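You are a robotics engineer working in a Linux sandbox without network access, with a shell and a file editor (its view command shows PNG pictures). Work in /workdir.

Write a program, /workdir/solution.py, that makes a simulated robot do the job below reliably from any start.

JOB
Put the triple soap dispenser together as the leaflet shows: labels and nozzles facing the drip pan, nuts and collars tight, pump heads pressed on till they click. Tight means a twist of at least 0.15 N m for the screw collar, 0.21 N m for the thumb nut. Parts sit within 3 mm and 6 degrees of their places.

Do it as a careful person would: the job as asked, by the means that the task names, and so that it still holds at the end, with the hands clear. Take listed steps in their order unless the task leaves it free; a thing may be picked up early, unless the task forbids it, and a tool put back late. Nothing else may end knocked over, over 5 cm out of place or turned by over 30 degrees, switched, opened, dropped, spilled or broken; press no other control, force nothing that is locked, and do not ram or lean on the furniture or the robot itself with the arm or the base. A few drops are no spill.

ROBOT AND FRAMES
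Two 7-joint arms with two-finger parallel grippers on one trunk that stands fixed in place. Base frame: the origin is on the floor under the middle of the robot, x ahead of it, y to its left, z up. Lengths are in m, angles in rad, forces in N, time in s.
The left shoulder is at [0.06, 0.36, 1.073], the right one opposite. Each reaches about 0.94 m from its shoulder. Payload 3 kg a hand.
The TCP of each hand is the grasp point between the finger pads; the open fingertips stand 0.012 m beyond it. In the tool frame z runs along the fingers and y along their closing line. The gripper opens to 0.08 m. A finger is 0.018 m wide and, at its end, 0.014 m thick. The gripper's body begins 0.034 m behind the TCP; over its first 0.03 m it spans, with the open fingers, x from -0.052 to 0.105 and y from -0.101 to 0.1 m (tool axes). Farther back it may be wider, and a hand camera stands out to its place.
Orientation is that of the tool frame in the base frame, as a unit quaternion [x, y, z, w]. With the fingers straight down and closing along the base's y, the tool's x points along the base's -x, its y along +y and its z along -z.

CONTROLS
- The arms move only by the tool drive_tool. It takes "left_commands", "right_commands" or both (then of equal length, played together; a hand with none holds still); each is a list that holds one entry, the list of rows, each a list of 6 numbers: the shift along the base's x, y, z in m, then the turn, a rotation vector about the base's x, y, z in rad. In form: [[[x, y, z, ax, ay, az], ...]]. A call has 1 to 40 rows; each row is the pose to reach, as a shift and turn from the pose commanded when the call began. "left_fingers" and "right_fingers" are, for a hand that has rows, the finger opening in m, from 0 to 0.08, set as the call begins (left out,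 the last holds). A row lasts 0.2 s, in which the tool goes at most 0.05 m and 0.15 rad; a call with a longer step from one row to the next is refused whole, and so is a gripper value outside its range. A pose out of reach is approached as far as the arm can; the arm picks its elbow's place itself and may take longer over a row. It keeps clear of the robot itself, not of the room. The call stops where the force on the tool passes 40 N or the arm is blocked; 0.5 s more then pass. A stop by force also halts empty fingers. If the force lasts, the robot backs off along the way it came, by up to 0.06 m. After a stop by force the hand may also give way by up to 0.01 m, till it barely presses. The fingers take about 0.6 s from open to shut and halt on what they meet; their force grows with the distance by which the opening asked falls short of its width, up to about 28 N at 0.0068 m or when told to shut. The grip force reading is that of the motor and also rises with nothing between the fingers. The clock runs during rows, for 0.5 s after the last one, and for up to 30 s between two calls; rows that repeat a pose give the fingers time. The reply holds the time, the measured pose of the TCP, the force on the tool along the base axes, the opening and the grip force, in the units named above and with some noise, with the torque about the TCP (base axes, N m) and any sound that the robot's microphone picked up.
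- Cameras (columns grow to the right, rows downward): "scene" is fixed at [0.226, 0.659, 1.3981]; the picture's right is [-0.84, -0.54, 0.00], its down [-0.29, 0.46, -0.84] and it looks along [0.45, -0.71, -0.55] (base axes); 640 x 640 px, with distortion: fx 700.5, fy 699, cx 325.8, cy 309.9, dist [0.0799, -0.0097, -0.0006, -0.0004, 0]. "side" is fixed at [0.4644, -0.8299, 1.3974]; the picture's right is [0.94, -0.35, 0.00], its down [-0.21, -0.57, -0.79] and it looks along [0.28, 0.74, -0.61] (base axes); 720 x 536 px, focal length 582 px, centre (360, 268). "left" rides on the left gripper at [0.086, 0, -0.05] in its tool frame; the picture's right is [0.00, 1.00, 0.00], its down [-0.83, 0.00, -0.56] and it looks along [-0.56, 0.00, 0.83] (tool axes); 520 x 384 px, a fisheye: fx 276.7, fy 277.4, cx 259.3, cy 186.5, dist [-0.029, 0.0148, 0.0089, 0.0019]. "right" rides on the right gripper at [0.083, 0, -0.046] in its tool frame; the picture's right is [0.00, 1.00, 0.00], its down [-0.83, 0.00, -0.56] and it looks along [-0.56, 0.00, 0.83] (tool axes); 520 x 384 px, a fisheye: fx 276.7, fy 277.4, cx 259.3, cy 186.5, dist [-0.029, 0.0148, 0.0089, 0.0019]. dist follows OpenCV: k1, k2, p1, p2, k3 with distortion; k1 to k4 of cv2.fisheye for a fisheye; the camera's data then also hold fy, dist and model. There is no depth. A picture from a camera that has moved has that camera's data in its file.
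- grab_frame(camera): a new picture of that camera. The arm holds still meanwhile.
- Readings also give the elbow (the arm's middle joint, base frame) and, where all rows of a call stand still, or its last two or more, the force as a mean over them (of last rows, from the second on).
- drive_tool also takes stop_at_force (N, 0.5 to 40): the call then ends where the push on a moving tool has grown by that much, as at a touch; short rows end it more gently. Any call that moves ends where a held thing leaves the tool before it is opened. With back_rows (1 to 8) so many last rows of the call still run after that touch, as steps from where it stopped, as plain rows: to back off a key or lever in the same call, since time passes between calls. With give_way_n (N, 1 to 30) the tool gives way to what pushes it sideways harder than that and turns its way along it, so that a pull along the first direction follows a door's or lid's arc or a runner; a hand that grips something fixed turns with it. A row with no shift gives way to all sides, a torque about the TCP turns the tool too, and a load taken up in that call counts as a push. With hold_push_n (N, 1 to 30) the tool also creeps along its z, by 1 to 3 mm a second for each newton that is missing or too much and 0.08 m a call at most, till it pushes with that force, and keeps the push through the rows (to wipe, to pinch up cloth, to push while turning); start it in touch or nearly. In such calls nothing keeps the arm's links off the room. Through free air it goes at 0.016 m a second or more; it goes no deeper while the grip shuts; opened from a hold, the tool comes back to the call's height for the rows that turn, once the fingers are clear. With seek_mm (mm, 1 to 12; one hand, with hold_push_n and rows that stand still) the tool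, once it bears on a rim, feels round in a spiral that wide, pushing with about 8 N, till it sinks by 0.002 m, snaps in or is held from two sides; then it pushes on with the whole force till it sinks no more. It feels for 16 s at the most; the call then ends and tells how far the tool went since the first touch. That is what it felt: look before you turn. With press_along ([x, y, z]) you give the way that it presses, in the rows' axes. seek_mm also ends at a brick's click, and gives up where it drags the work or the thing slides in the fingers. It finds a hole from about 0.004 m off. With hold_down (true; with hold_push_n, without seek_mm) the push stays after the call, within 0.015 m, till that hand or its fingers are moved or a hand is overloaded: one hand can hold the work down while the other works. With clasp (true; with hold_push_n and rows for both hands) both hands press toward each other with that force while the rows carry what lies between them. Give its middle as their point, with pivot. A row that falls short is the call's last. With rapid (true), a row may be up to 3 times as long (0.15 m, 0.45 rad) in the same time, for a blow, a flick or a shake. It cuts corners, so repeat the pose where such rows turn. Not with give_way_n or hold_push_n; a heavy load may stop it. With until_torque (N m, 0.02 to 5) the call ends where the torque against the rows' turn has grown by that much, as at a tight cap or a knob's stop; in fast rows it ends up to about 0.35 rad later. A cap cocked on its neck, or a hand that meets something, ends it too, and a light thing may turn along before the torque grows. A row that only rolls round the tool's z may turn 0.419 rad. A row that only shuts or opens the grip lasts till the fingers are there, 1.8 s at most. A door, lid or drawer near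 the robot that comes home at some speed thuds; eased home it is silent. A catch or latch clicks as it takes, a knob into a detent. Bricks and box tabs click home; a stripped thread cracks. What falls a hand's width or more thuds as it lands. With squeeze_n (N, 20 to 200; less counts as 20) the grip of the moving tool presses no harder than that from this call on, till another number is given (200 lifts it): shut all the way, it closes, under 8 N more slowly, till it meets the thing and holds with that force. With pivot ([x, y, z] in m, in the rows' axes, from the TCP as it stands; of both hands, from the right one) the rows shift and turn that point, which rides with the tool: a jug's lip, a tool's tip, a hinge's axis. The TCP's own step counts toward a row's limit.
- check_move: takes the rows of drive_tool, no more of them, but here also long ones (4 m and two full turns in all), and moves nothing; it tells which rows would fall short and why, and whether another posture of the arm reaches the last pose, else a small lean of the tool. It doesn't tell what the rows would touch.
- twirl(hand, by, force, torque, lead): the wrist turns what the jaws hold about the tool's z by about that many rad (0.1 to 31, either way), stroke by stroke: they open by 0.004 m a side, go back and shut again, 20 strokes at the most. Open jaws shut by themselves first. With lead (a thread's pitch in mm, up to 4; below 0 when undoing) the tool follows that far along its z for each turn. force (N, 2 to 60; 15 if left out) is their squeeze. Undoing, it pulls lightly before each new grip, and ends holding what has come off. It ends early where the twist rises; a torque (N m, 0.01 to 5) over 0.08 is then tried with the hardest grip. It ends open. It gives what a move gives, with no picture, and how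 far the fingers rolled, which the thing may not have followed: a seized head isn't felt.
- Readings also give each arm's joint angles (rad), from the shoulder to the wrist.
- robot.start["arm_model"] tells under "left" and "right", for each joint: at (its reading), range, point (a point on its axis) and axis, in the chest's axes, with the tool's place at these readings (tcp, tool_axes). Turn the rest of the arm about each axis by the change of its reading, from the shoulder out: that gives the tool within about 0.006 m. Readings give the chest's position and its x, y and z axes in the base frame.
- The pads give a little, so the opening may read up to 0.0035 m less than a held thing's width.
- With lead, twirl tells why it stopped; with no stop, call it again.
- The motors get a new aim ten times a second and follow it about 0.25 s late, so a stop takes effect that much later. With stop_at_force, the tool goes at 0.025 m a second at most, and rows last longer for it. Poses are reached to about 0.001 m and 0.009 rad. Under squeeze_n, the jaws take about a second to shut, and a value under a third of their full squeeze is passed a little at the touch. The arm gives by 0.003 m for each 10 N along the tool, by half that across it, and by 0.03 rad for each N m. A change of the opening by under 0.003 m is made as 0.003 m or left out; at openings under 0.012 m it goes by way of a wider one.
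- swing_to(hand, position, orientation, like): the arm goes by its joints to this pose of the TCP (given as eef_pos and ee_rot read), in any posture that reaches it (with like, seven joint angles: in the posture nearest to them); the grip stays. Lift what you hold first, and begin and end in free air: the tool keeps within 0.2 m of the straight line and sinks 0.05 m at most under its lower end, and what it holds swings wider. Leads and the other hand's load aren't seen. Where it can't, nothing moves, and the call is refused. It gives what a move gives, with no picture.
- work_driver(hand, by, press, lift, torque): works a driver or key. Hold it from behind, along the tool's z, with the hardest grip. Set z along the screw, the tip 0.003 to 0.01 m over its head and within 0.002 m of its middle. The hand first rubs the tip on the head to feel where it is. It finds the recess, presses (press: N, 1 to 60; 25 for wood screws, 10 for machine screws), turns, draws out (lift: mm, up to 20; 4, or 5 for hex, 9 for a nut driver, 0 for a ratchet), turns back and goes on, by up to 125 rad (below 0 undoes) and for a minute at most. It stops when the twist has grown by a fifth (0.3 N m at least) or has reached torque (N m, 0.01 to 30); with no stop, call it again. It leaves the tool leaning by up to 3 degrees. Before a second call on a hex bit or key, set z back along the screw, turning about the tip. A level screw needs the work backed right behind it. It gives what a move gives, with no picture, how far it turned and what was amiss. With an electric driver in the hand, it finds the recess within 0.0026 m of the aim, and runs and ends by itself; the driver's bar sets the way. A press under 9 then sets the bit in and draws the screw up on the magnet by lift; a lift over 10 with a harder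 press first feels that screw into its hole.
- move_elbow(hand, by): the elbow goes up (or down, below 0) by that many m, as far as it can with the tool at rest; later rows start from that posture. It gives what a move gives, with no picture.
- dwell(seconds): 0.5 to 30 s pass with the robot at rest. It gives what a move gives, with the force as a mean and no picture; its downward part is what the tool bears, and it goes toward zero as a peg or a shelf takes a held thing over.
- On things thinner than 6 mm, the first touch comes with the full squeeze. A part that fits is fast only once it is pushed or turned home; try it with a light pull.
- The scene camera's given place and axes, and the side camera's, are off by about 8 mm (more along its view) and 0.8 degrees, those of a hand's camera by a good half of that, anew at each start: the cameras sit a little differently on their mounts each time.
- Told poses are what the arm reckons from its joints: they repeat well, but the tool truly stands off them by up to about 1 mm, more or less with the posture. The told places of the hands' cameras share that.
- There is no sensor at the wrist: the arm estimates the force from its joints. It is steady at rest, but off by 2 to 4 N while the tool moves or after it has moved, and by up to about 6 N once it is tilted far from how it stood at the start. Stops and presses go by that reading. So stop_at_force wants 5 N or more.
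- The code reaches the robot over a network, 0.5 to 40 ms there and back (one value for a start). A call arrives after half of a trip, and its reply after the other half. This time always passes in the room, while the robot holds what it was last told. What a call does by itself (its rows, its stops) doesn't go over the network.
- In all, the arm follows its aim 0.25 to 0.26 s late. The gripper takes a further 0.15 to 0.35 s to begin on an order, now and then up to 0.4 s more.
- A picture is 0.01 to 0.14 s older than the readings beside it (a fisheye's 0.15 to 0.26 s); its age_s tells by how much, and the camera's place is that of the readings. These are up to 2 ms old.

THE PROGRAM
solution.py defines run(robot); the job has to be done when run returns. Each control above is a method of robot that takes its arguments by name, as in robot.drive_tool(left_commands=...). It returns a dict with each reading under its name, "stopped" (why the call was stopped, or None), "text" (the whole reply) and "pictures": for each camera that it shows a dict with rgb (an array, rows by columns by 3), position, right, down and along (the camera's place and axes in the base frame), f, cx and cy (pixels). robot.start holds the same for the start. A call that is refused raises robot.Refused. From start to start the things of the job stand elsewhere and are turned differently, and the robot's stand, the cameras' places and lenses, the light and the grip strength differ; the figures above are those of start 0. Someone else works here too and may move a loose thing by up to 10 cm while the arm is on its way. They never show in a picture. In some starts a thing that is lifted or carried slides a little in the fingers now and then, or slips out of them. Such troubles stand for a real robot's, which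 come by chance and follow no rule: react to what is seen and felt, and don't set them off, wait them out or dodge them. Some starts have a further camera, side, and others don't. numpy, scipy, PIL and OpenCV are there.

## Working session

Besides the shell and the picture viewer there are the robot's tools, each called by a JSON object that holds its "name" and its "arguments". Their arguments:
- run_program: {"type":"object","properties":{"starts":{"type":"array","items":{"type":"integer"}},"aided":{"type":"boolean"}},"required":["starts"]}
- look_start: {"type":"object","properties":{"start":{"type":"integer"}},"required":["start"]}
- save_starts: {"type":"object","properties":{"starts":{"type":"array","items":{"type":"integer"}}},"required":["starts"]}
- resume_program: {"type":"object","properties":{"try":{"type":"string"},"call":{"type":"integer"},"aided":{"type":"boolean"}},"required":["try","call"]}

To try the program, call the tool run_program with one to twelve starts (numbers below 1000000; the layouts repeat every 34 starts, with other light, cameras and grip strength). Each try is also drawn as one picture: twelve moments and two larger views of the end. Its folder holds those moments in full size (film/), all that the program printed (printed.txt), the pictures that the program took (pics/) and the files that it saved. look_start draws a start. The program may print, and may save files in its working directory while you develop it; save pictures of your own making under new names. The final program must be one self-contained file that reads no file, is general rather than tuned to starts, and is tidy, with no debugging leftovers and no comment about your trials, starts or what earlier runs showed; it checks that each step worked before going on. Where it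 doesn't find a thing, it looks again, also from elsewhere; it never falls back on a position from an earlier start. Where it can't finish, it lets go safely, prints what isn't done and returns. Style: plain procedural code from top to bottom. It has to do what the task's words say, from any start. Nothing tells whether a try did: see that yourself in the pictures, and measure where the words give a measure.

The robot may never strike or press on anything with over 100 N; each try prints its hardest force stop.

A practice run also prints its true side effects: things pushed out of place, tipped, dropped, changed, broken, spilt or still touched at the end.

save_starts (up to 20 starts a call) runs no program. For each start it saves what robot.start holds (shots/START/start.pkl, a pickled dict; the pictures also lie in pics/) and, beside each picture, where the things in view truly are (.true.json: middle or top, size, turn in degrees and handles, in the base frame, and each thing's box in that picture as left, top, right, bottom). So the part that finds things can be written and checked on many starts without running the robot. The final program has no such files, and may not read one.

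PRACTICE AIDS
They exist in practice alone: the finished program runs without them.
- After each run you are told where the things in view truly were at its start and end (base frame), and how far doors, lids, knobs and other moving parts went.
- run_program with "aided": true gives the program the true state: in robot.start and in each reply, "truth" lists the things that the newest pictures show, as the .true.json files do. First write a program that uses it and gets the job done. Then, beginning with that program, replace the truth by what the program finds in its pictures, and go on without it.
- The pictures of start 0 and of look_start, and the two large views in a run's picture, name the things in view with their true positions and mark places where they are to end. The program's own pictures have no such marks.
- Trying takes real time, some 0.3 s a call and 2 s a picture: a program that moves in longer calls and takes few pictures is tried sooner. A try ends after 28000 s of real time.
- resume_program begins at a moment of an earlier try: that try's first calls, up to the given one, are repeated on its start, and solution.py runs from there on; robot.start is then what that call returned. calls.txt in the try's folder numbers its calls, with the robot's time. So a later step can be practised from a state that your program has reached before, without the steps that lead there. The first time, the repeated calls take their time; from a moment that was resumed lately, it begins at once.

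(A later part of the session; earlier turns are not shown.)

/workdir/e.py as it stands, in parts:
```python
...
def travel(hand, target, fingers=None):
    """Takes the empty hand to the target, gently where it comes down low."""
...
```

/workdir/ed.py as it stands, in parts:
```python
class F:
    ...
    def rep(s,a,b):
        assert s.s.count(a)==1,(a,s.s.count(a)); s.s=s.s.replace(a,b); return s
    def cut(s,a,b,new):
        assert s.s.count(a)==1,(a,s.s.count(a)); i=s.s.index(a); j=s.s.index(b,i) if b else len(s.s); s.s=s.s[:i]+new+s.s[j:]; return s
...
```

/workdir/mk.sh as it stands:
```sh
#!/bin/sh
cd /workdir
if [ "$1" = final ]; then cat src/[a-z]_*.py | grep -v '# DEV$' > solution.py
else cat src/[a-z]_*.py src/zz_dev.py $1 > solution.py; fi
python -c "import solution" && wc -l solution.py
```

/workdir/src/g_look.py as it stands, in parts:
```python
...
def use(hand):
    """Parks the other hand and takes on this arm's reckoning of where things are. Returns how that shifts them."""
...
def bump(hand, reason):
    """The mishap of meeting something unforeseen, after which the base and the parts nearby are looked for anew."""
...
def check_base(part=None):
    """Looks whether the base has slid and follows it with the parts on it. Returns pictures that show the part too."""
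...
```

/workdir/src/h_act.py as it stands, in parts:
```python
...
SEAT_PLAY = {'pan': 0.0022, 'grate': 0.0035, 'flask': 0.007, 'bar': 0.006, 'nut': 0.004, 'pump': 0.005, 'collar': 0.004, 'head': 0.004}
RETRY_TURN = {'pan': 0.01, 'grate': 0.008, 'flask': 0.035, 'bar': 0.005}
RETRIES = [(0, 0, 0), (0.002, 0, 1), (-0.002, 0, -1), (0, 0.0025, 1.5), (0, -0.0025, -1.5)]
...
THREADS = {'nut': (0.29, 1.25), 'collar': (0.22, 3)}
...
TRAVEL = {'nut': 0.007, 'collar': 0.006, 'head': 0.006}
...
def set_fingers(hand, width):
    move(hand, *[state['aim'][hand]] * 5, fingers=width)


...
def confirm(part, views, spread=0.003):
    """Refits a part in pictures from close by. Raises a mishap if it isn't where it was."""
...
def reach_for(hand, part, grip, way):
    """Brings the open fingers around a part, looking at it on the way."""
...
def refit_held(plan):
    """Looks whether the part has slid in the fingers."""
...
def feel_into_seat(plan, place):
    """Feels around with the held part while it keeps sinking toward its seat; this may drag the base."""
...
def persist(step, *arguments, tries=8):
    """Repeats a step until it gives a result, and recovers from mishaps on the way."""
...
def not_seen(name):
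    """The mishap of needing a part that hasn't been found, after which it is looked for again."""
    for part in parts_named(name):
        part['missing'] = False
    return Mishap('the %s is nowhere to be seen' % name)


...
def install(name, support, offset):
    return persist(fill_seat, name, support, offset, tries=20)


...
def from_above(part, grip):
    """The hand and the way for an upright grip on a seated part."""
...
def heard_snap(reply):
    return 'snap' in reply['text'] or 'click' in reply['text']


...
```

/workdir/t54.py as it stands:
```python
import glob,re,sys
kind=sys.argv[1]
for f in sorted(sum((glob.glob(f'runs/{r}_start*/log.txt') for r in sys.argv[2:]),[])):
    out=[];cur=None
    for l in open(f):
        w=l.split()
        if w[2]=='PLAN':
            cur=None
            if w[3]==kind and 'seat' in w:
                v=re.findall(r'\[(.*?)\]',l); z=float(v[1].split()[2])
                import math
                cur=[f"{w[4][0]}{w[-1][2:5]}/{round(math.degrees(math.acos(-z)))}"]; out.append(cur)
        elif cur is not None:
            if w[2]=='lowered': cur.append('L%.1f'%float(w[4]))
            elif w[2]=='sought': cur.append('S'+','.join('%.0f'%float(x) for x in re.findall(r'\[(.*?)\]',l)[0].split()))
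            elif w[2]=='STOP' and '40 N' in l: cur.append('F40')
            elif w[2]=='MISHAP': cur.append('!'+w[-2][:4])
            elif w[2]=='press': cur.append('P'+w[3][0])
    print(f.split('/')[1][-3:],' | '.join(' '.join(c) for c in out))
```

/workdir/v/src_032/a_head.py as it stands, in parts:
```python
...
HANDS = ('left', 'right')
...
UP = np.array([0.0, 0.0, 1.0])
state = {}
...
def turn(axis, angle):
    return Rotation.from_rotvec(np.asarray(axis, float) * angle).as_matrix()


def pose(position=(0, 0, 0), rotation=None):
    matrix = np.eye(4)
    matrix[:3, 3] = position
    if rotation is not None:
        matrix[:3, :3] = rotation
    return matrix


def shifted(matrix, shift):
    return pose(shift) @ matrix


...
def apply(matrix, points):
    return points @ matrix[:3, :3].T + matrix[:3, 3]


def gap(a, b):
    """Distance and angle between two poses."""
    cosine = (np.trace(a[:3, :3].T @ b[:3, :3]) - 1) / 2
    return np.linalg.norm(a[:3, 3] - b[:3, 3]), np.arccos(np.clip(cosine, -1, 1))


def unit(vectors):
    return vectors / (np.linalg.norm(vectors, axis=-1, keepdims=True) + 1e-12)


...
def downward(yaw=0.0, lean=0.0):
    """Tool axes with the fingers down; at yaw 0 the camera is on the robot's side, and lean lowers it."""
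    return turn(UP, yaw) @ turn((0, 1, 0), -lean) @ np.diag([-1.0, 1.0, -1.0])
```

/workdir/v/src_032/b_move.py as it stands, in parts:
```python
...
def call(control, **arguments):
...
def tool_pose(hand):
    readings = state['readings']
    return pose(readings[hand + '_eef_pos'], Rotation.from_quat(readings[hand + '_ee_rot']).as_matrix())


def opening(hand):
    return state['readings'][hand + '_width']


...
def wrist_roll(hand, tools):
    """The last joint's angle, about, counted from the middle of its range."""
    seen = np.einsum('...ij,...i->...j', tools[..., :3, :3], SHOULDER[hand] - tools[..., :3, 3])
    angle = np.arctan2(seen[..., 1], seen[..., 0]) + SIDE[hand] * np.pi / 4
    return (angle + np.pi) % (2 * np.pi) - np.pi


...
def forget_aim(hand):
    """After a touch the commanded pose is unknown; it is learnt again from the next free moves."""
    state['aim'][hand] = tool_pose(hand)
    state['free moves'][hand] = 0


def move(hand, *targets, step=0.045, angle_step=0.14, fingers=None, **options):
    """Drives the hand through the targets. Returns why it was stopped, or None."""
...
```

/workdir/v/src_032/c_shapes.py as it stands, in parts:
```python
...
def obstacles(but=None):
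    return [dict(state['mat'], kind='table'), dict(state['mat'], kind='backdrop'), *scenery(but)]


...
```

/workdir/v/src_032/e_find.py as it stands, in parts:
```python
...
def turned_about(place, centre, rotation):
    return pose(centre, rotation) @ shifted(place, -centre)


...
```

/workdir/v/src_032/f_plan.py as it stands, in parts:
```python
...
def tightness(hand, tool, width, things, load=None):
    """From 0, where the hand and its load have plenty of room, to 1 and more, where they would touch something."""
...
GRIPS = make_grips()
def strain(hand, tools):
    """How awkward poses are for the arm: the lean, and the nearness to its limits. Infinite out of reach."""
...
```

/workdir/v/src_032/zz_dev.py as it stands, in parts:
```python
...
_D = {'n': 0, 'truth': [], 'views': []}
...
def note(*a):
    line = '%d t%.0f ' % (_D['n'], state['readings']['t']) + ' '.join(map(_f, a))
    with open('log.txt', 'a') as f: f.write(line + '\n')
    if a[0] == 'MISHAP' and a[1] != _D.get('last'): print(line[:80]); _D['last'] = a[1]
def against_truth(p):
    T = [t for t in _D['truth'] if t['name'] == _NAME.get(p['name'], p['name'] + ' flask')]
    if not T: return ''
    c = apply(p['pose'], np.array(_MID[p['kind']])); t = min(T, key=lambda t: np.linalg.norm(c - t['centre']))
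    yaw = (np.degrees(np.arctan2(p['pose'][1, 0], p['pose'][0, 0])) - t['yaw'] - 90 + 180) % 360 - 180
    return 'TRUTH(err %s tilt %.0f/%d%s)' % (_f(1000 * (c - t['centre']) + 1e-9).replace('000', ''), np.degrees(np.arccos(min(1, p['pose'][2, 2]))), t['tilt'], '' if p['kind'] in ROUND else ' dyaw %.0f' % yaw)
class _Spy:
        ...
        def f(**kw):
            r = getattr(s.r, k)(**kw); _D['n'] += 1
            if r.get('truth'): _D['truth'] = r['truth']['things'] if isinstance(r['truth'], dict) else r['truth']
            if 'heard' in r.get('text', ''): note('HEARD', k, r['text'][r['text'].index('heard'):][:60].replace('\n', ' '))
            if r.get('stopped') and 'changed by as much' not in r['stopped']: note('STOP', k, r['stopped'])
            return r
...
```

{"name": "run_program", "arguments": {"starts": [47,51,58], "aided": true}}

```text
start 47: the program ran to its end; ended at 322 s after 204 calls; force stops 0; side effects: none; picture: runs/035_start47/film.png
truly, at the start (base frame, m): shampoo flask middle [0.794, 0.213, 0.807], turned -70.0 degrees; dip tube pump middle [0.654, -0.223, 0.818], turned -90.0 degrees; conditioner flask middle [0.635, 0.225, 0.807], turned -96.0 degrees; dip tube pump middle [0.72, -0.223, 0.818], turned -90.0 degrees; body wash flask middle [0.787, 0.46, 0.764], turned 167.0 degrees; dip tube pump middle [0.786, -0.223, 0.818], turned -90.0 degrees; lock bar middle [0.848, 0.0, 0.764], turned -90.0 degrees; drip pan middle [0.568, 0.101, 0.758], turned -89.0 degrees; drip grate middle [0.605, -0.114, 0.773], turned -90.0 degrees; screw collar middle [0.657, 0.286, 0.757], turned 103.0 degrees; pump head middle [0.62, -0.33, 0.759], turned -55.0 degrees; screw collar middle [0.722, 0.267, 0.757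], turned 115.0 degrees; pump head middle [0.72, -0.29, 0.759], turned -90.0 degrees; screw collar middle [0.795, 0.316, 0.757], turned -31.0 degrees; pump head middle [0.81, -0.29, 0.759], turned -90.0 degrees; thumb nut middle [0.689, -0.341, 0.757], turned 173.0 degrees
truly, at the end (base frame, m): shampoo flask middle [0.794, 0.213, 0.807], turned -70.0 degrees; dip tube pump middle [0.654, -0.223, 0.818], turned -90.0 degrees; conditioner flask middle [0.635, 0.225, 0.807], turned -96.0 degrees; dip tube pump middle [0.72, -0.223, 0.818], turned -90.0 degrees; body wash flask middle [0.787, 0.46, 0.764], turned 167.0 degrees; dip tube pump middle [0.786, -0.223, 0.818], turned -90.0 degrees; lock bar middle [0.848, 0.0, 0.764], turned -90.0 degrees; drip pan middle [0.568, 0.101, 0.758], turned -89.0 degrees; drip grate middle [0.605, -0.114, 0.773], turned -90.0 degrees; screw collar middle [0.657, 0.286, 0.757], turned 103.0 degrees; pump head middle [0.62, -0.33, 0.759], turned -55.0 degrees; screw collar middle [0.722, 0.267, 0.757], turned 115.0 degrees; pump head middle [0.72, -0.29, 0.759], turned -90.0 degrees; screw collar middle [0.795, 0.316, 0.757], turned -31.0 degrees; pump head middle [0.81, -0.29, 0.759], turned -90.0 degrees; thumb nut middle [0.689, -0.341, 0.757], turned 173.0 degrees
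83 t150 MISHAP there is no way to move the bar
Stopped because there is no way to move the bar. Not in place: shampoo, conditioner, body wash, bar, pan, collar, collar, collar, pump, pump, pump, grate, head, head, head, nut, nut.
seated 0 calls 204 real 350

start 51: the program ran to its end; ended at 330 s after 205 calls; force stops 0; side effects: none; picture: runs/035_start51/film.png
truly, at the start (base frame, m): shampoo flask middle [0.746, 0.458, 0.764], turned 2.0 degrees; dip tube pump middle [0.654, -0.223, 0.818], turned -90.0 degrees; conditioner flask middle [0.635, 0.225, 0.807], turned -96.0 degrees; dip tube pump middle [0.72, -0.223, 0.818], turned -90.0 degrees; body wash flask middle [0.754, 0.225, 0.807], turned 117.0 degrees; dip tube pump middle [0.786, -0.223, 0.818], turned -90.0 degrees; lock bar middle [0.848, 0.0, 0.764], turned -90.0 degrees; drip pan middle [0.605, 0.1, 0.758], turned -90.0 degrees; drip grate middle [0.605, -0.114, 0.773], turned -90.0 degrees; screw collar middle [0.652, 0.295, 0.757], turned 110.0 degrees; pump head middle [0.63, -0.29, 0.759], turned -90.0 degrees; screw collar middle [0.664, 0.369, 0.757], turned -41.0 degrees; pump head middle [0.834, -0.272, 0.759], turned 21.0 degrees; screw collar middle [0.82, 0.315, 0.757], turned -90.0 degrees; pump head middle [0.659, -0.361, 0.759], turned -106.0 degrees; thumb nut middle [0.81, -0.358, 0.758], turned 123.0 degrees
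truly, at the end (base frame, m): shampoo flask middle [0.746, 0.458, 0.764], turned 2.0 degrees; dip tube pump middle [0.654, -0.223, 0.818], turned -90.0 degrees; conditioner flask middle [0.635, 0.225, 0.807], turned -96.0 degrees; dip tube pump middle [0.72, -0.223, 0.818], turned -90.0 degrees; body wash flask middle [0.754, 0.225, 0.807], turned 117.0 degrees; dip tube pump middle [0.786, -0.223, 0.818], turned -90.0 degrees; lock bar middle [0.848, 0.0, 0.764], turned -90.0 degrees; drip pan middle [0.605, 0.1, 0.758], turned -90.0 degrees; drip grate middle [0.605, -0.114, 0.773], turned -90.0 degrees; screw collar middle [0.652, 0.295, 0.757], turned 110.0 degrees; pump head middle [0.63, -0.29, 0.759], turned -90.0 degrees; screw collar middle [0.664, 0.369, 0.757], turned -40.0 degrees; pump head middle [0.834, -0.272, 0.759], turned 21.0 degrees; screw collar middle [0.82, 0.315, 0.757], turned -90.0 degrees; pump head middle [0.659, -0.361, 0.759], turned -106.0 degrees; thumb nut middle [0.81, -0.358, 0.758], turned 123.0 degrees
84 t154 MISHAP there is no way to move the bar
Stopped because there is no way to move the bar. Not in place: shampoo, conditioner, body wash, bar, pan, collar, collar, collar, pump, pump, pump, grate, head, head, head, nut, nut.
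seated 0 calls 205 real 431

start 58: the program ran to its end; ended at 322 s after 209 calls; force stops 0; side effects: none; picture: runs/035_start58/film.png
truly, at the start (base frame, m): shampoo flask middle [0.86, 0.161, 0.807], turned 162.0 degrees; dip tube pump middle [0.654, -0.273, 0.818], turned -90.0 degrees; conditioner flask middle [0.74, 0.15, 0.807], turned -78.0 degrees; dip tube pump middle [0.72, -0.273, 0.818], turned -90.0 degrees; body wash flask middle [0.671, 0.397, 0.764], turned -111.0 degrees; dip tube pump middle [0.786, -0.273, 0.818], turned -90.0 degrees; lock bar middle [0.848, -0.05, 0.764], turned -90.0 degrees; drip pan middle [0.605, 0.05, 0.758], turned -90.0 degrees; drip grate middle [0.605, -0.164, 0.773], turned -90.0 degrees; screw collar middle [0.66, 0.265, 0.757], turned -90.0 degrees; pump head middle [0.642, -0.328, 0.759], turned 68.0 degrees; screw collar middle [0.808, 0.315, 0.757], turned 92.0 degrees; pump head middle [0.732, -0.329, 0.759], turned 101.0 degrees; screw collar middle [0.81, 0.233, 0.757], turned 23.0 degrees; pump head middle [0.834, -0.376, 0.757], turned 1.0 degrees; thumb nut middle [0.667, -0.379, 0.757], turned -83.0 degrees
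truly, at the end (base frame, m): shampoo flask middle [0.86, 0.161, 0.807], turned 162.0 degrees; dip tube pump middle [0.654, -0.273, 0.818], turned -90.0 degrees; conditioner flask middle [0.74, 0.15, 0.807], turned -78.0 degrees; dip tube pump middle [0.72, -0.273, 0.818], turned -90.0 degrees; body wash flask middle [0.671, 0.397, 0.764], turned -111.0 degrees; dip tube pump middle [0.786, -0.273, 0.818], turned -90.0 degrees; lock bar middle [0.848, -0.05, 0.764], turned -90.0 degrees; drip pan middle [0.605, 0.05, 0.758], turned -90.0 degrees; drip grate middle [0.605, -0.164, 0.773], turned -90.0 degrees; screw collar middle [0.66, 0.265, 0.757], turned -90.0 degrees; pump head middle [0.642, -0.328, 0.759], turned 68.0 degrees; screw collar middle [0.808, 0.315, 0.757], turned 92.0 degrees; pump head middle [0.732, -0.329, 0.759], turned 101.0 degrees; screw collar middle [0.81, 0.233, 0.757], turned 23.0 degrees; pump head middle [0.834, -0.376, 0.757], turned 1.0 degrees; thumb nut middle [0.667, -0.379, 0.757], turned -83.0 degrees
84 t155 MISHAP there is no way to move the bar
Stopped because there is no way to move the bar. Not in place: shampoo, conditioner, body wash, bar, pan, collar, collar, collar, pump, pump, pump, grate, head, head, head, nut, nut.
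seated 0 calls 209 real 365
```

```bash
cd /workdir; grep -B6 -A6 "40 N" runs/034_start51/log.txt | cut -c1-150; for s in 41 51; do echo == $s; grep " P " runs/034_start$s/log.txt | cut -d' ' -f4- | sed -E 's/tz //; s#/87[34]##; s#/842##; s#/819##; s/\.0 / /g; s/\.0$//; s/\[.*//' | cut -c1-40 | paste - - - - ; done
```

```text
== 41
tight -12 -60 -89	open -12 -60 -89 	shut -12 -60 -89 	1.7 1.6 -0.040 -13 -61 -91
3.4 2.9 0.170 -15 -63 -92	5.2 4.1 0.490 -16 -63 -92	end -16 -63 -92	2.3 2.5 -0.040 -14 -61 -90
-0.6 -0.2 -0.130 -12 -59 -88	-3.4 -3.3 -0.020 -12 -59 -88	-6.3 -5.9 0.010 -12 -59 -88	-9.2 -8.4 -0.180 -10 -59 -88
-12 -11.8 -0.190 -6 -59 -88	-14.9 -14.7 -0.080 -3 -59 -88	-17.8 -17.7 0.040 0 -59 -88	-20.6 -20.3 0.030 2 -59 -88
-23.5 -23.1 0.030 5 -59 -89	-26.4 -26.2 -0.030 8 -59 -89	-29.2 -29.2 -0.010 11 -59 -89	end 11 -59 -89
-26.9 -27 0.000 9 -60 -90	-24.6 -24.8 -0.070 7 -60 -90	-22.3 -22.5 -0.070 4 -60 -90	-20.1 -20 -0.010 2 -60 -90
-17.8 -17.7 0.050 -1 -60 -90	-15.5 -15.4 -0.050 -3 -61 -90	-13.2 -13.2 0.170 -5 -61 -90	-10.9 -11.1 0.120 -7 -62 -92
-8.6 -8.9 0.190 -9 -63 -92	-6.3 -6.8 0.310 -11 -63 -92	end -12 -63 -92	released -11 -63 -92 
head on -10 -61 -90	open -10 -61 -90 	shut -10 -61 -90 	1.7 1.4 0.120 -12 -63 -92
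3.4 2.8 0.320 -13 -63 -92	end -13 -63 -92	released -13 -63 -92 	
== 51
tight 19 -25 -89	open 19 -25 -89 	shut 18 -25 -89 	1.7 1.7 0.100 17 -27 -91
3.4 3.1 0.300 16 -28 -92	end 16 -28 -92	0.6 0.8 0.170 18 -26 -90	-2.3 -1.5 -0.380 20 -24 -88
-5.2 -4.7 -0.320 22 -24 -88	-8 -7.5 -0.120 25 -24 -88	-10.9 -10.7 -0.080 28 -24 -88	-13.8 -13.9 0.060 31 -24 -88
-16.6 -16.5 -0.060 34 -24 -88	-19.5 -19.4 -0.020 37 -24 -88	-22.3 -22.4 -0.090 40 -24 -88	-25.2 -25.2 -0.040 43 -24 -88
-28.1 -28 0.030 46 -24 -88	-30.9 -31 0.000 48 -24 -88	end 48 -24 -88	-28.6 -28.7 0.020 46 -26 -90
-26.4 -26.4 0.070 44 -27 -92	-24.1 -24.1 0.070 42 -27 -92	-21.8 -22 0.020 39 -27 -91	-19.5 -19.6 0.030 37 -27 -92
-17.2 -17.4 -0.050 35 -27 -92	-14.9 -15 -0.040 33 -27 -92	-12.6 -12.8 -0.010 30 -27 -92	-10.3 -10.6 -0.030 28 -27 -92
-8 -8.1 -0.040 26 -28 -92	-5.7 -6.1 0.100 24 -28 -92	-3.4 -3.9 0.250 22 -28 -92	end 21 -28 -92
released 40 -13 -90 	head on 40 -13 -90	open 40 -13 -90 	shut 40 -13 -90 
1.7 1.4 0.050 39 -14 -91	3.4 3.2 0.040 37 -15 -92	5.2 5 -0.010 35 -14 -91	6.9 6.7 0.050 34 -14 -91
8.6 8.6 0.010 32 -14 -91	10.3 10.1 -0.030 30 -15 -92	12 11.9 -0.030 29 -15 -92	13.8 13.6 -0.060 27 -15 -92
15.5 15.2 -0.010 25 -15 -92	17.2 16.7 0.020 24 -15 -92	18.9 18.6 0.070 22 -15 -92	20.6 20.2 0.090 22 -16 -92
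22.3 21.9 0.140 21 -16 -92	24.1 23.7 0.110 21 -16 -92	25.8 25.3 0.070 21 -16 -92	27.5 27.3 -0.020 21 -16 -92
29.2 29.2 -0.020 21 -16 -92	30.9 30.6 -0.060 21 -16 -92	32.7 32.1 0.060 21 -16 -92	34.4 33.7 0.130 19 -16 -92
end 19 -16 -92	released 19 -16 -92 		
```

```bash
cd /workdir; grep -n "STOP\|released\|P shut\|P open\|P end\|press\|lowered\|twirl" runs/034_start51/log.txt | tail -22 | cut -c1-170; sed -n '/^25[0-9] /p;/^30[0-9] /p' runs/034_start51/calls.txt | tr '\n' ';'
```

```text
29:103 t187 lowered conditioner -0.18 True [0.0000 0.0000]
36:129 t228 lowered pump 0.74 True [0.0000 0.0000]
43:154 t270 lowered collar 0.81 True [0.0000 0.0000]
47:169 t328 twirl collar  10.00 [0.3 0.2 -3.6]
48:171 t329 STOP twirl the twist at the wrist rose to the torque asked for
49:171 t354 twirl collar torque asked for 2.98 [-0.1 0.5 -6.1]
54:194 t386 P open 19.0/873 -25.0/842 -89.0/819 [-0.050 -0.140 0.040]
55:197 t389 P shut 18.0/874 -25.0/842 -89.0/819 [-0.070 -0.160 0.040] 0.0339
58:201 t393 P end 16.0/874 -28.0/842 -92.0/819
71:215 t407 P end 48.0/874 -24.0/842 -88.0/819
84:229 t422 P end 21.0/874 -28.0/842 -92.0/819
85:230 t422 STOP drive_tool stopped in row 1 (left hand): the force on the tool passed its limit at 48 N (the readings are from after the stop); the commanded pose is now
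86:232 t424 P released 40.0/874 -13.0/842 -90.0/819 [-0.060 -0.050 -0.010]
92:254 t461 lowered head -0.37 True [0.0000 0.0000]
95:266 t477 press True 6.09
100:289 t508 P open 40.0/874 -13.0/842 -90.0/819 [-0.260 0.070 -0.040]
101:292 t511 P shut 40.0/874 -13.0/842 -90.0/819 [-0.240 0.080 -0.050] 0.0351
122:314 t535 P end 19.0/873 -16.0/842 -92.0/819
123:317 t538 P released 19.0/873 -16.0/842 -92.0/819 [-0.300 0.060 -0.280]
250 456.2 s drive_tool;251 457.3 s dwell;252 457.3 s grab_frame;253 458.8 s drive_tool;254 460.6 s drive_tool;255 462.5 s drive_tool;256 464.1 s drive_tool;257 465.1 s dwell;258 465.1 s grab_frame;259 466.8 s drive_tool;300 520.3 s drive_tool;301 521.4 s drive_tool;302 522.5 s drive_tool;303 523.6 s drive_tool;304 524.8 s drive_tool;305 525.9 s drive_tool;306 527.0 s drive_tool;307 528.1 s drive_tool;308 529.2 s drive_tool;309 530.4 s drive_tool;
```

View /workdir/runs/034_start51/film.png

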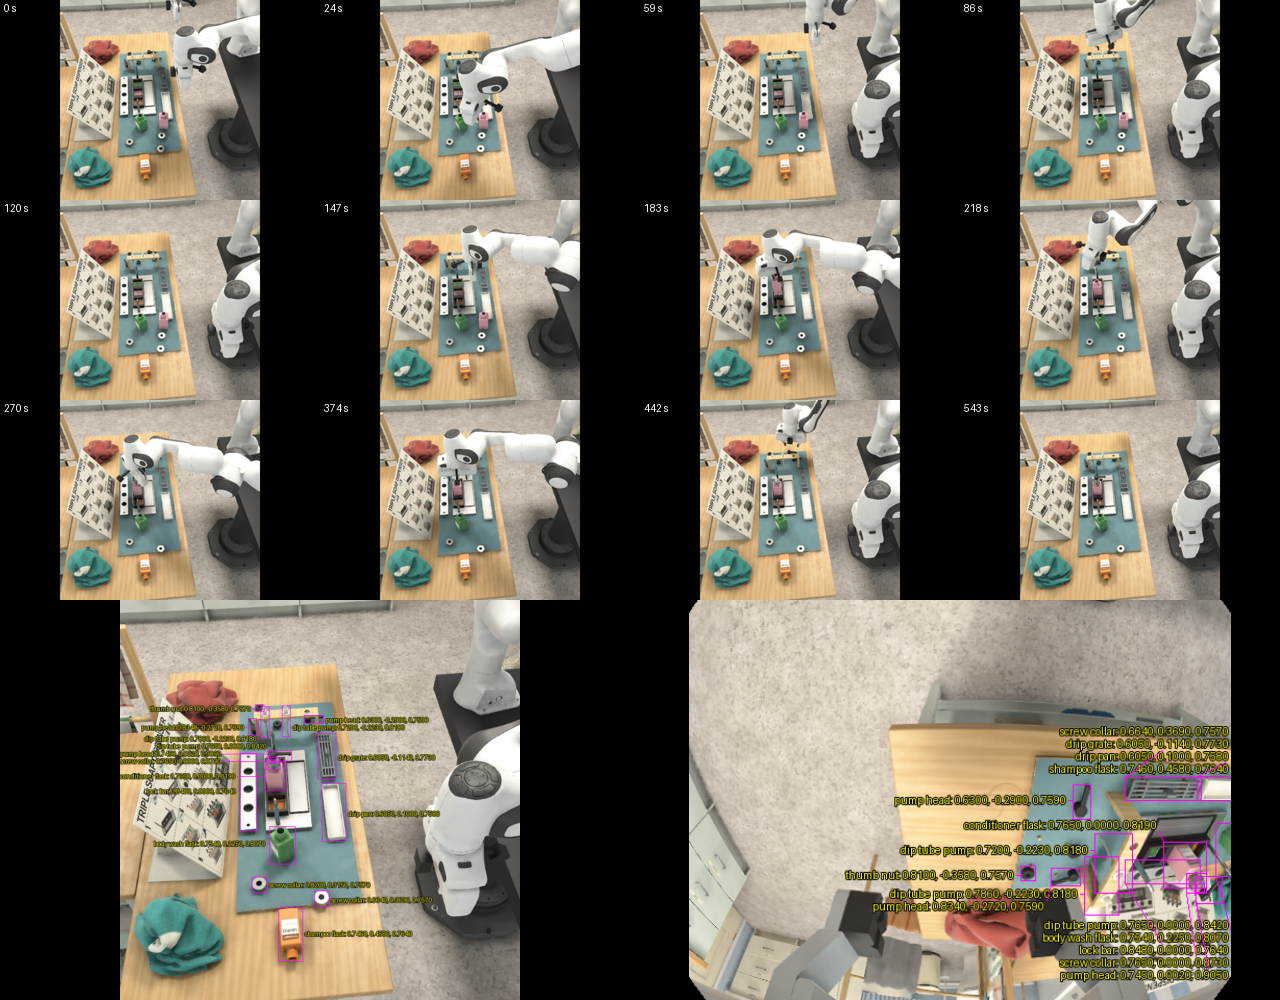

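```bash
cd /workdir; for k in nut collar; do grep -h "gripped $k" runs/0{29,32,33}_start*/log.txt | awk '{print $5}' | sort | uniq -c | awk '{printf "%s:%s ", $2, $1}'; echo; done; grep -h "gripped" runs/0{29,32,33}_start*/log.txt | awk '{print int($(NF-3))}' | sort -n | uniq -c | awk '{printf "%s:%s ", $2, $1}'; echo; python t54.py head 029 032 | cut -c1-200; grep -h "twirl nut torque" runs/032_start*/log.txt | awk '{printf "%s ", $8}'
```

```text
0.026:2 0.0261:1 0.0262:7 0.0263:1 0.0264:4 0.0265:3 0.0266:7 0.0267:2 0.0268:5 0.0269:3 0.027:16 0.0271:10 0.0272:8 0.0273:2 0.0274:3 
0:1 0.0337:1 0.0338:15 0.0339:6 0.034:2 0.0341:3 0.0342:4 0.0343:6 0.0344:3 0.0345:1 0.0346:5 0.0347:7 0.0348:5 0.0349:3 0.035:11 0.0351:3 0.0352:9 0.0353:10 0.0354:4 0.0355:3 
18:2 19:1 22:37 23:49 24:14 25:43 26:21 27:23 28:48 29:36 30:18 31:12 32:30 33:25 34:30 35:72 36:44 37:31 38:39 39:9 41:10 42:28 43:17 44:27 
t41 r062/0 !the | r062/12 L3.0 PT | r062/12 L3.1 PT | r062/12 L3.2 PT
t42 r062/0 L0.2 PT | r062/12 L0.2 PT | r062/30 L2.0 PT
t44 r008/0 L-0.0 PT | r023/0 L1.1 PT | r062/12 L0.6 PT
t45 
t47 r008/0 L0.6 PT | r062/12 L3.0 PT | r062/12 L0.5 PT
t48 r023/12 L-0.6 PT | r062/12 L2.7 PT | r062/30 L6.0 S-1,-1,-3 PT
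t49 r023/12 L2.0 PT | r008/12 L0.4 PT | r062/45 L0.9 PT
t50 l023/0 L0.1 PT | r062/18 L0.6 PT | r023/24 !fell L0.4 | r023/24 L2.2 PT
t51 r008/0 L-0.8 PT | r062/12 L0.4 PT | r008/12 L0.2 PT
t58 r023/12 L1.5 PT | r023/0 L-0.3 PT | r023/0 L3.0 PT
t60 r008/0 L0.4 PT | r062/12 L1.2 PT | r062/45 L4.8 S3,1,-6 L-1.8 PT
t67 r008/0 L4.5 S0,1,-1 PT | r062/12 L0.1 PT | r062/12 L0.4 PT
102 r023/0 L6.6 F40 S-0,0,6 L2.6 !it | r062/0 L23.1 S3,-5,22 L19.7 S2,-4,18 S2,-1,18 L21.6 S-1,-4,20 L21.1 S-0,3,20 L20.5 S4,3,16 S5,10,-19 !its L3.6 !it | r062/12 L7.5 S-3,-0,0 PT | r023/12 !the !the
105 r023/0 L0.2 PT | r062/12 L1.1 PT | r062/12 L1.7 PT
107 r008/0 L1.1 PT | r062/12 L0.3 PT | r062/12 L2.5 PT
108 r062/18 L7.2 S-1,-3,1 PT | l008/35 L1.1 PT | r023/0 L1.8 PT
111 r062/12 L1.6 F40 PT | r062/12 L0.4 PT | r062/12 L4.9 S-0,-3,-4 PF !gone PF !gone PF !gone PF !gone PF !gone | r023/0 L2.8 PT
120 r008/0 !the | r062/12 L0.4 PT | r062/12 L0.9 PT !the !the | r062/57 !fell | r062/57 !the | r062/57 L-0.4 PT
121 r008/12 !the | l023/0 L4.9 S-2,-1,-2 PT | r062/12 L0.2 PT | r062/12 L9.3 S0,-2,-1 !fell PT
125 r008/0 L7.0 S-0,1,0 PT | r062/0 L0.5 PT | r062/12 L2.5 PT
129 r062/18 L6.6 S-0,-2,-1 PT | r062/0 L0.1 PT | r062/12 L3.5 PT
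130 r062/12 L0.3 PT | r062/12 L1.1 PT | r023/0 L1.1 PT
132 r023/0 L1.7 PT | r062/12 L-0.2 PT | r023/12 L-0.3 PT
133 r062/0 !the | r062/12 L1.9 PT | r062/12 L1.5 PT | r062/12 L1.7 PT
8.31 8.22 8.05 9.43 8.10 7.87 7.59 7.50 7.61 7.50 8.31 7.89 8.10 8.15 7.61 7.50 7.61 7.52 7.61 7.87 7.50 7.92 9.08 7.89 
```

```bash
cd /workdir; cp -r src v/src_033; cat > e_a.py <<'E'
from ed import F
with F('h') as f:
    f.rep('''# How far above its seat a part may stop and still be in it, and by what turns to try again if it isn't.
''', '''# How far above its seat a part may stop and still be in it, and by what shifts along the tool's x and y and turns to try again if it isn't.
''')
    f.rep("RETRIES = [(0, 0, 0), (0.002, 0, 1), (-0.002, 0, -1), (0, 0.0025, 1.5), (0, -0.0025, -1.5)]",
          "RETRIES = [(0, 0, 0), (0.002, 0, 1), (0, 0.002, -1), (-0.002, 0, 1.5), (0, -0.002, -1.5)]")
    f.cut("def set_fingers(hand, width):", "def confirm(", '''def set_fingers(hand, width):
    return move(hand, *[state['aim'][hand]] * 5, fingers=width)


def jog(hand, rows, **options):
    """Drives the hand by rows that count from the pose last commanded, for moves in touch with something."""
    reply = call('drive_tool', **{hand + '_commands': [np.array(rows, float).tolist()]}, **options)
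    forget_aim(hand)
    return reply


def roll(hand, angle):
    """Turns the hand about the vertical, counterclockwise from above. Returns why it was stopped, or None."""
    return jog(hand, np.outer(np.linspace(0, angle, 2 + int(abs(angle) / 0.05))[1:], (0, 0, 0, 0, 0, 1)))['stopped']


def ease(hand):
    """Gives way until the load is off the arm."""
    for _ in range(5):
        force = np.array(state['readings'][hand + '_ft_force'])
        if np.linalg.norm(force) < 6:
            break
        jog(hand, [[*force * (0.00015, 0.00015, 0.0003), 0, 0, 0]])


def push(hand, rows, **options):
    """Pushes straight down with a set force and then takes the load off the arm. Returns the push's reply."""
    reply = jog(hand, np.zeros((rows, 6)), press_along=[0, 0, -1], **options)
    ease(hand)
    return reply


''')
    f.rep('''    found = None
    for *aside, turns in RETRIES if snug else RETRIES[:1]:
        refit_held(plan)
        aside, yaw = aside if found is None else found, turns * RETRY_TURN.get(kind, 0) * (found is None)
''', '''    found, across = None, unit(above[:2, 1])
    # Feeling around swivels a head in the fingers, so it is first tried without.
    for may_feel, (x, y, turns) in itertools.product((False, True) if kind == 'head' else (True,), RETRIES):
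        refit_held(plan)
        aside = x * across[::-1] * (-1, 1) + y * across if found is None else found
        yaw = turns * RETRY_TURN.get(kind, 0) * (found is None)
''')
    f.rep('''        if first > (0.0012 if kind == 'pan' else SEAT_PLAY[kind]):
            feel_into_seat(plan, place)
''', '''        if may_feel and (0.0012 if kind == 'pan' else SEAT_PLAY[kind]) < first < rise + 0.004:
            feel_into_seat(plan, place)
''')
    f.cut("def from_above(part, grip):", "def heard_snap(", '''def from_above(part, grip, yaws=np.radians(range(0, 360, 30))):
    """The hand and the way for an upright grip on a seated part, at one of the yaws from the base's."""
    things, choices = obstacles(part), []
    for hand, yaw in itertools.product(HANDS, yaws):
        tool = pose(apply(part['pose'], grip['tool'][:3, 3]), state['base']['pose'][:3, :3] @ downward(yaw))
        cost = strain(hand, tool) + 0.3 * (hand != state['hand']) + 0.05 * abs(wrist_roll(hand, tool))
        choices.append((cost + tightness(hand, tool, grip['open'], things), hand, tool))
    _, hand, tool = min(choices, key=lambda choice: choice[0])
    return hand, dict(tool=tool, hover=shifted(tool, 0.06 * UP))


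def upright_grip(kind, higher):
    return dict(GRIPS[kind][0], tool=shifted(GRIPS[kind][0]['tool'], higher * UP))


def come_down_on(part, grip, yaw):
    """Brings the open fingers around a part that is fast in its seat. Returns the hand and its pose."""
    hand, way = from_above(part, grip, (yaw, yaw + np.pi))
    tool = shifted(way['tool'], use(hand))
    travel(hand, shifted(tool, 0.06 * UP), fingers=grip['open'])
    state['retreat'] = 0.06 * UP
    if move(hand, tool, step=0.02, stop_at_force=8) and gap(tool_pose(hand), tool)[0] > 0.002:
        raise bump(hand, 'the fingers met something on their way to the %s' % part['name'])
    return hand, tool


def lift_off(hand):
    move(hand, shifted(tool_pose(hand), 0.06 * UP), step=0.02)
    state['retreat'] = None


def firm_up(hand, tool, grip):
    """Turns a nut or a collar on in short strokes from that pose until it no longer follows the fingers. Tells whether it is tight.

    The fingers then ride up its knurls and spread. A stroke in which the hand was jolted doesn't count."""
    for _ in range(9):
        move(hand, tool, angle_step=0.3, fingers=grip['open'])
        set_fingers(hand, 0)
        ease(hand)
        widths, jolted = [opening(hand)], False
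        note('F shut', widths[0], state['readings'][hand + '_ft_force'], state['readings'][hand + '_ft_torque'][2], twist_truth(tool))  # DEV
        while len(widths) <= 10 and widths[-1] < min(widths) + 0.0005 and not jolted:
            jolted = roll(hand, -0.09)
            widths.append(opening(hand))
            note('F', widths[-1], state['readings'][hand + '_ft_torque'][2], twist_truth(tool))  # DEV
        jolted = [jolted, roll(hand, 0.04), set_fingers(hand, grip['open'])]
        note('F open', any(jolted), twist_truth(tool))  # DEV
        if abs(widths[0] - grip['width']) > 0.0035:
            break
        if widths[-1] >= min(widths) + 0.0005 and not any(jolted):
            return True
    return False


def tighten(part):
    """Screws a nut or a collar down. Tells whether it has become tight."""
    kind = part['kind']
    torque, lead = THREADS[kind]
    grip = upright_grip(kind, 0.0015)
    hand, way = from_above(part, grip)
    reach_for(hand, part, grip, way)
    start, sunk = state['aim'][hand], 0.0
    part['fast'] = state['base doubted'] = True
    for _ in range(6):
        reply = call('twirl', hand=hand, by=10, torque=torque, lead=lead)
        forget_aim(hand)
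        sunk = min(TRAVEL[kind], sunk + reply['fingers rolled'] * lead / (2000 * np.pi))
        note('twirl', kind, (reply['stopped'] or '')[-16:], reply['fingers rolled'], 1000 * (tool_pose(hand) - start)[:3, 3])  # DEV
        if reply['stopped']:
            break
        move(hand, shifted(start, -sunk * UP), angle_step=0.4)
    tight = firm_up(hand, shifted(start, -sunk * UP), grip)
    lift_off(hand)
    return tight


''')
    f.rep('''    move(hand, shifted(tool_pose(hand), 0.07 * UP), step=0.02)
    head['fast']''', '''    lift_off(hand)
    head['fast']''')
    f.s += '''

def finish_off(head, collar):
    """Takes the next step toward a tight collar under a nozzle that faces the pan. Returns whether both are so.

    Handling a head can work its collar loose, and tightening the collar can turn the head."""
    if head['lost']:
        raise not_seen('head')
    facing = state['base']['pose'][:3, :3].T @ head['pose'][:3, 0]
    askew = np.arctan2(facing[1], facing[0])
    note('finish', np.degrees(askew), collar['done'], against_truth(head))  # DEV
    head['done'] = abs(askew) < 0.06
    if head['done'] and collar['done']:
        return True
    collar['done'] = False
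    if head['done']:
        grip = upright_grip('collar', 0.006)
        hand, tool = come_down_on(dict(collar, pose=shifted(collar['pose'], (head['pose'] - collar['pose'])[:3, 3] * (0.5, 0.5, 0))), grip, 0.45)
        collar['done'] = firm_up(hand, tool, grip)
    else:
        grip = upright_grip('head', 0)
        hand, tool = come_down_on(head, grip, askew)
        set_fingers(hand, 0)
        ease(hand)
        roll(hand, -askew)
        set_fingers(hand, grip['open'])
        head['pose'] = turned_about(head['pose'], head['pose'][:3, 3], turn(UP, -askew))
    lift_off(hand)
    confirm(head, check_base(head), 0.002)
    return False
'''
with F('z') as f:
    f.rep('''    for pump in reversed(pumps):
        install('collar', pump, (0, 0, -0.0065))
    for pump in pumps:
        install('head', pump, (0, 0, 0.024))
''', '''    collars = [install('collar', pump, (0, 0, -0.0065)) for pump in reversed(pumps)]
    heads = [install('head', pump, (0, 0, 0.024)) for pump in pumps]
    for collar in collars:
        collar['done'] = False
    for head, collar in zip(reversed(heads), collars):
        persist(finish_off, head, collar)
''')
    f.rep("Not in place: %s.", "Not done: %s.")
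E
cat ed.py; PYTHONPATH=. python e_a.py; cat >> src/zz_dev.py <<'E'
def twist_truth(tool):
    T = [t for t in _D['truth'] if np.linalg.norm(np.array(t['centre'][:2]) - tool[:2, 3]) < 0.025 and t['centre'][2] > 0.8 and 'bar' not in t['name']]
    return ' '.join('%s%.0f' % (t['name'].split()[-1][0], t['yaw']) for t in sorted(T, key=lambda t: t['name'].split()[-1]))
E
./mk.sh; sed -n '/^def put_down/,/^def let_go/p' src/h_act.py
```

```text
class F:
    def __init__(s,name):
        import glob; s.f=glob.glob('/workdir/src/%s_*.py'%name)[0]; s.s=open(s.f).read()
    def rep(s,a,b):
        assert s.s.count(a)==1,(a,s.s.count(a)); s.s=s.s.replace(a,b); return s
    def cut(s,a,b,new):
        assert s.s.count(a)==1,(a,s.s.count(a)); i=s.s.index(a); j=s.s.index(b,i) if b else len(s.s); s.s=s.s[:i]+new+s.s[j:]; return s
    def __enter__(s): return s
    def __exit__(s,t,*a):
        if t is None: open(s.f,'w').write(s.s)
2042 solution.py
def put_down(plan, place, way, snug):
    """Carries the held part to a place and lowers it until it bears. Tells whether it went all the way."""
    hand, part, kind = plan['hand'], plan['part'], plan['part']['kind']
    rise = (way['lifted'] - way['tool'])[2, 3] + 0.002

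    def tool_at(height, aside=(0, 0), yaw=0):
        return shifted(turned_about(place, place[:3, 3], turn(UP, yaw)), (*aside, height)) @ np.linalg.inv(plan['held'])

    def miss():
        return (tool_pose(hand) @ plan['held'] - place)[:3, 3]

    above = shifted(tool_at(0), (way['out'] - way['tool'])[:3, 3])
    pass_over(hand, above, opening(hand), obstacles(part), lambda corner: carry(plan, corner, step=0.03), apply(plan['held'], SKIN[kind]))
    found, across = None, unit(above[:2, 1])
    # Feeling around swivels a head in the fingers, so it is first tried without.
    for may_feel, (x, y, turns) in itertools.product((False, True) if kind == 'head' else (True,), RETRIES):
        refit_held(plan)
        aside = x * across[::-1] * (-1, 1) + y * across if found is None else found
        yaw = turns * RETRY_TURN.get(kind, 0) * (found is None)
        carry(plan, tool_at(rise, aside, yaw), step=0.015, stop_at_force=8)
        carry(plan, tool_at(-0.005, aside, yaw), step=0.004, stop_at_force=6)
        note('lowered', part['name'], 1000 * miss()[2], bool(state['readings']['stopped']), 1000 * np.array(aside))  # DEV
        if not snug:
            return miss()[2] < 0.012
        first = miss()[2]
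        if may_feel and (0.0012 if kind == 'pan' else SEAT_PLAY[kind]) < first < rise + 0.004:
            feel_into_seat(plan, place)
        astray = np.linalg.norm(miss()[:2]) > 0.008
        if abs(miss()[2]) < SEAT_PLAY[kind] and not astray:
            if kind in ('pan', 'grate') and np.linalg.norm(miss()[:2]) > 0.0015:
                carry(plan, tool_at(miss()[2] + 0.0005), step=0.002, stop_at_force=6)
            return True
        tipped = tool_pose(hand)[:3, :3] @ tool_at(0)[:3, :3].T
        found = miss()[:2] - 0.0012 * unit(tipped[2, :2]) if first - miss()[2] > 0.002 and found is None else None
        carry(plan, shifted(tool_pose(hand), (rise - miss()[2]) * UP), step=0.01)
        if astray:
            break
        carry(plan, tool_at(rise + 0.004), step=0.01)
    return False


def let_go(plan, way):
```

```bash
cd /workdir
cat > fake.py <<'E'


_finish_off = finish_off
_FK = []
def finish_off(head, collar):
    if not _FK and int(1e6 * state['bias']['right'][0]) % 2:
        note('FAKE')
        head['pose'] = turned_about(head['pose'], head['pose'][:3, 3], turn(UP, 0.2 if int(1e6 * state['bias']['right'][1]) % 2 else -0.2))
    _FK.append(1)
    return _finish_off(head, collar)
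E
./mk.sh fake.py; python t10.py 17 | tail -1 | cut -c1-100; python -m pyflakes solution.py 2>/dev/null | head
```

```text
2052 solution.py
pan l0>0:0.1 | grat l12>12s:1.5 l0>0:0.4 | park r23>23s:2.1 | body l12>12:0.6 | cond l0>0:0.2 | sham
```

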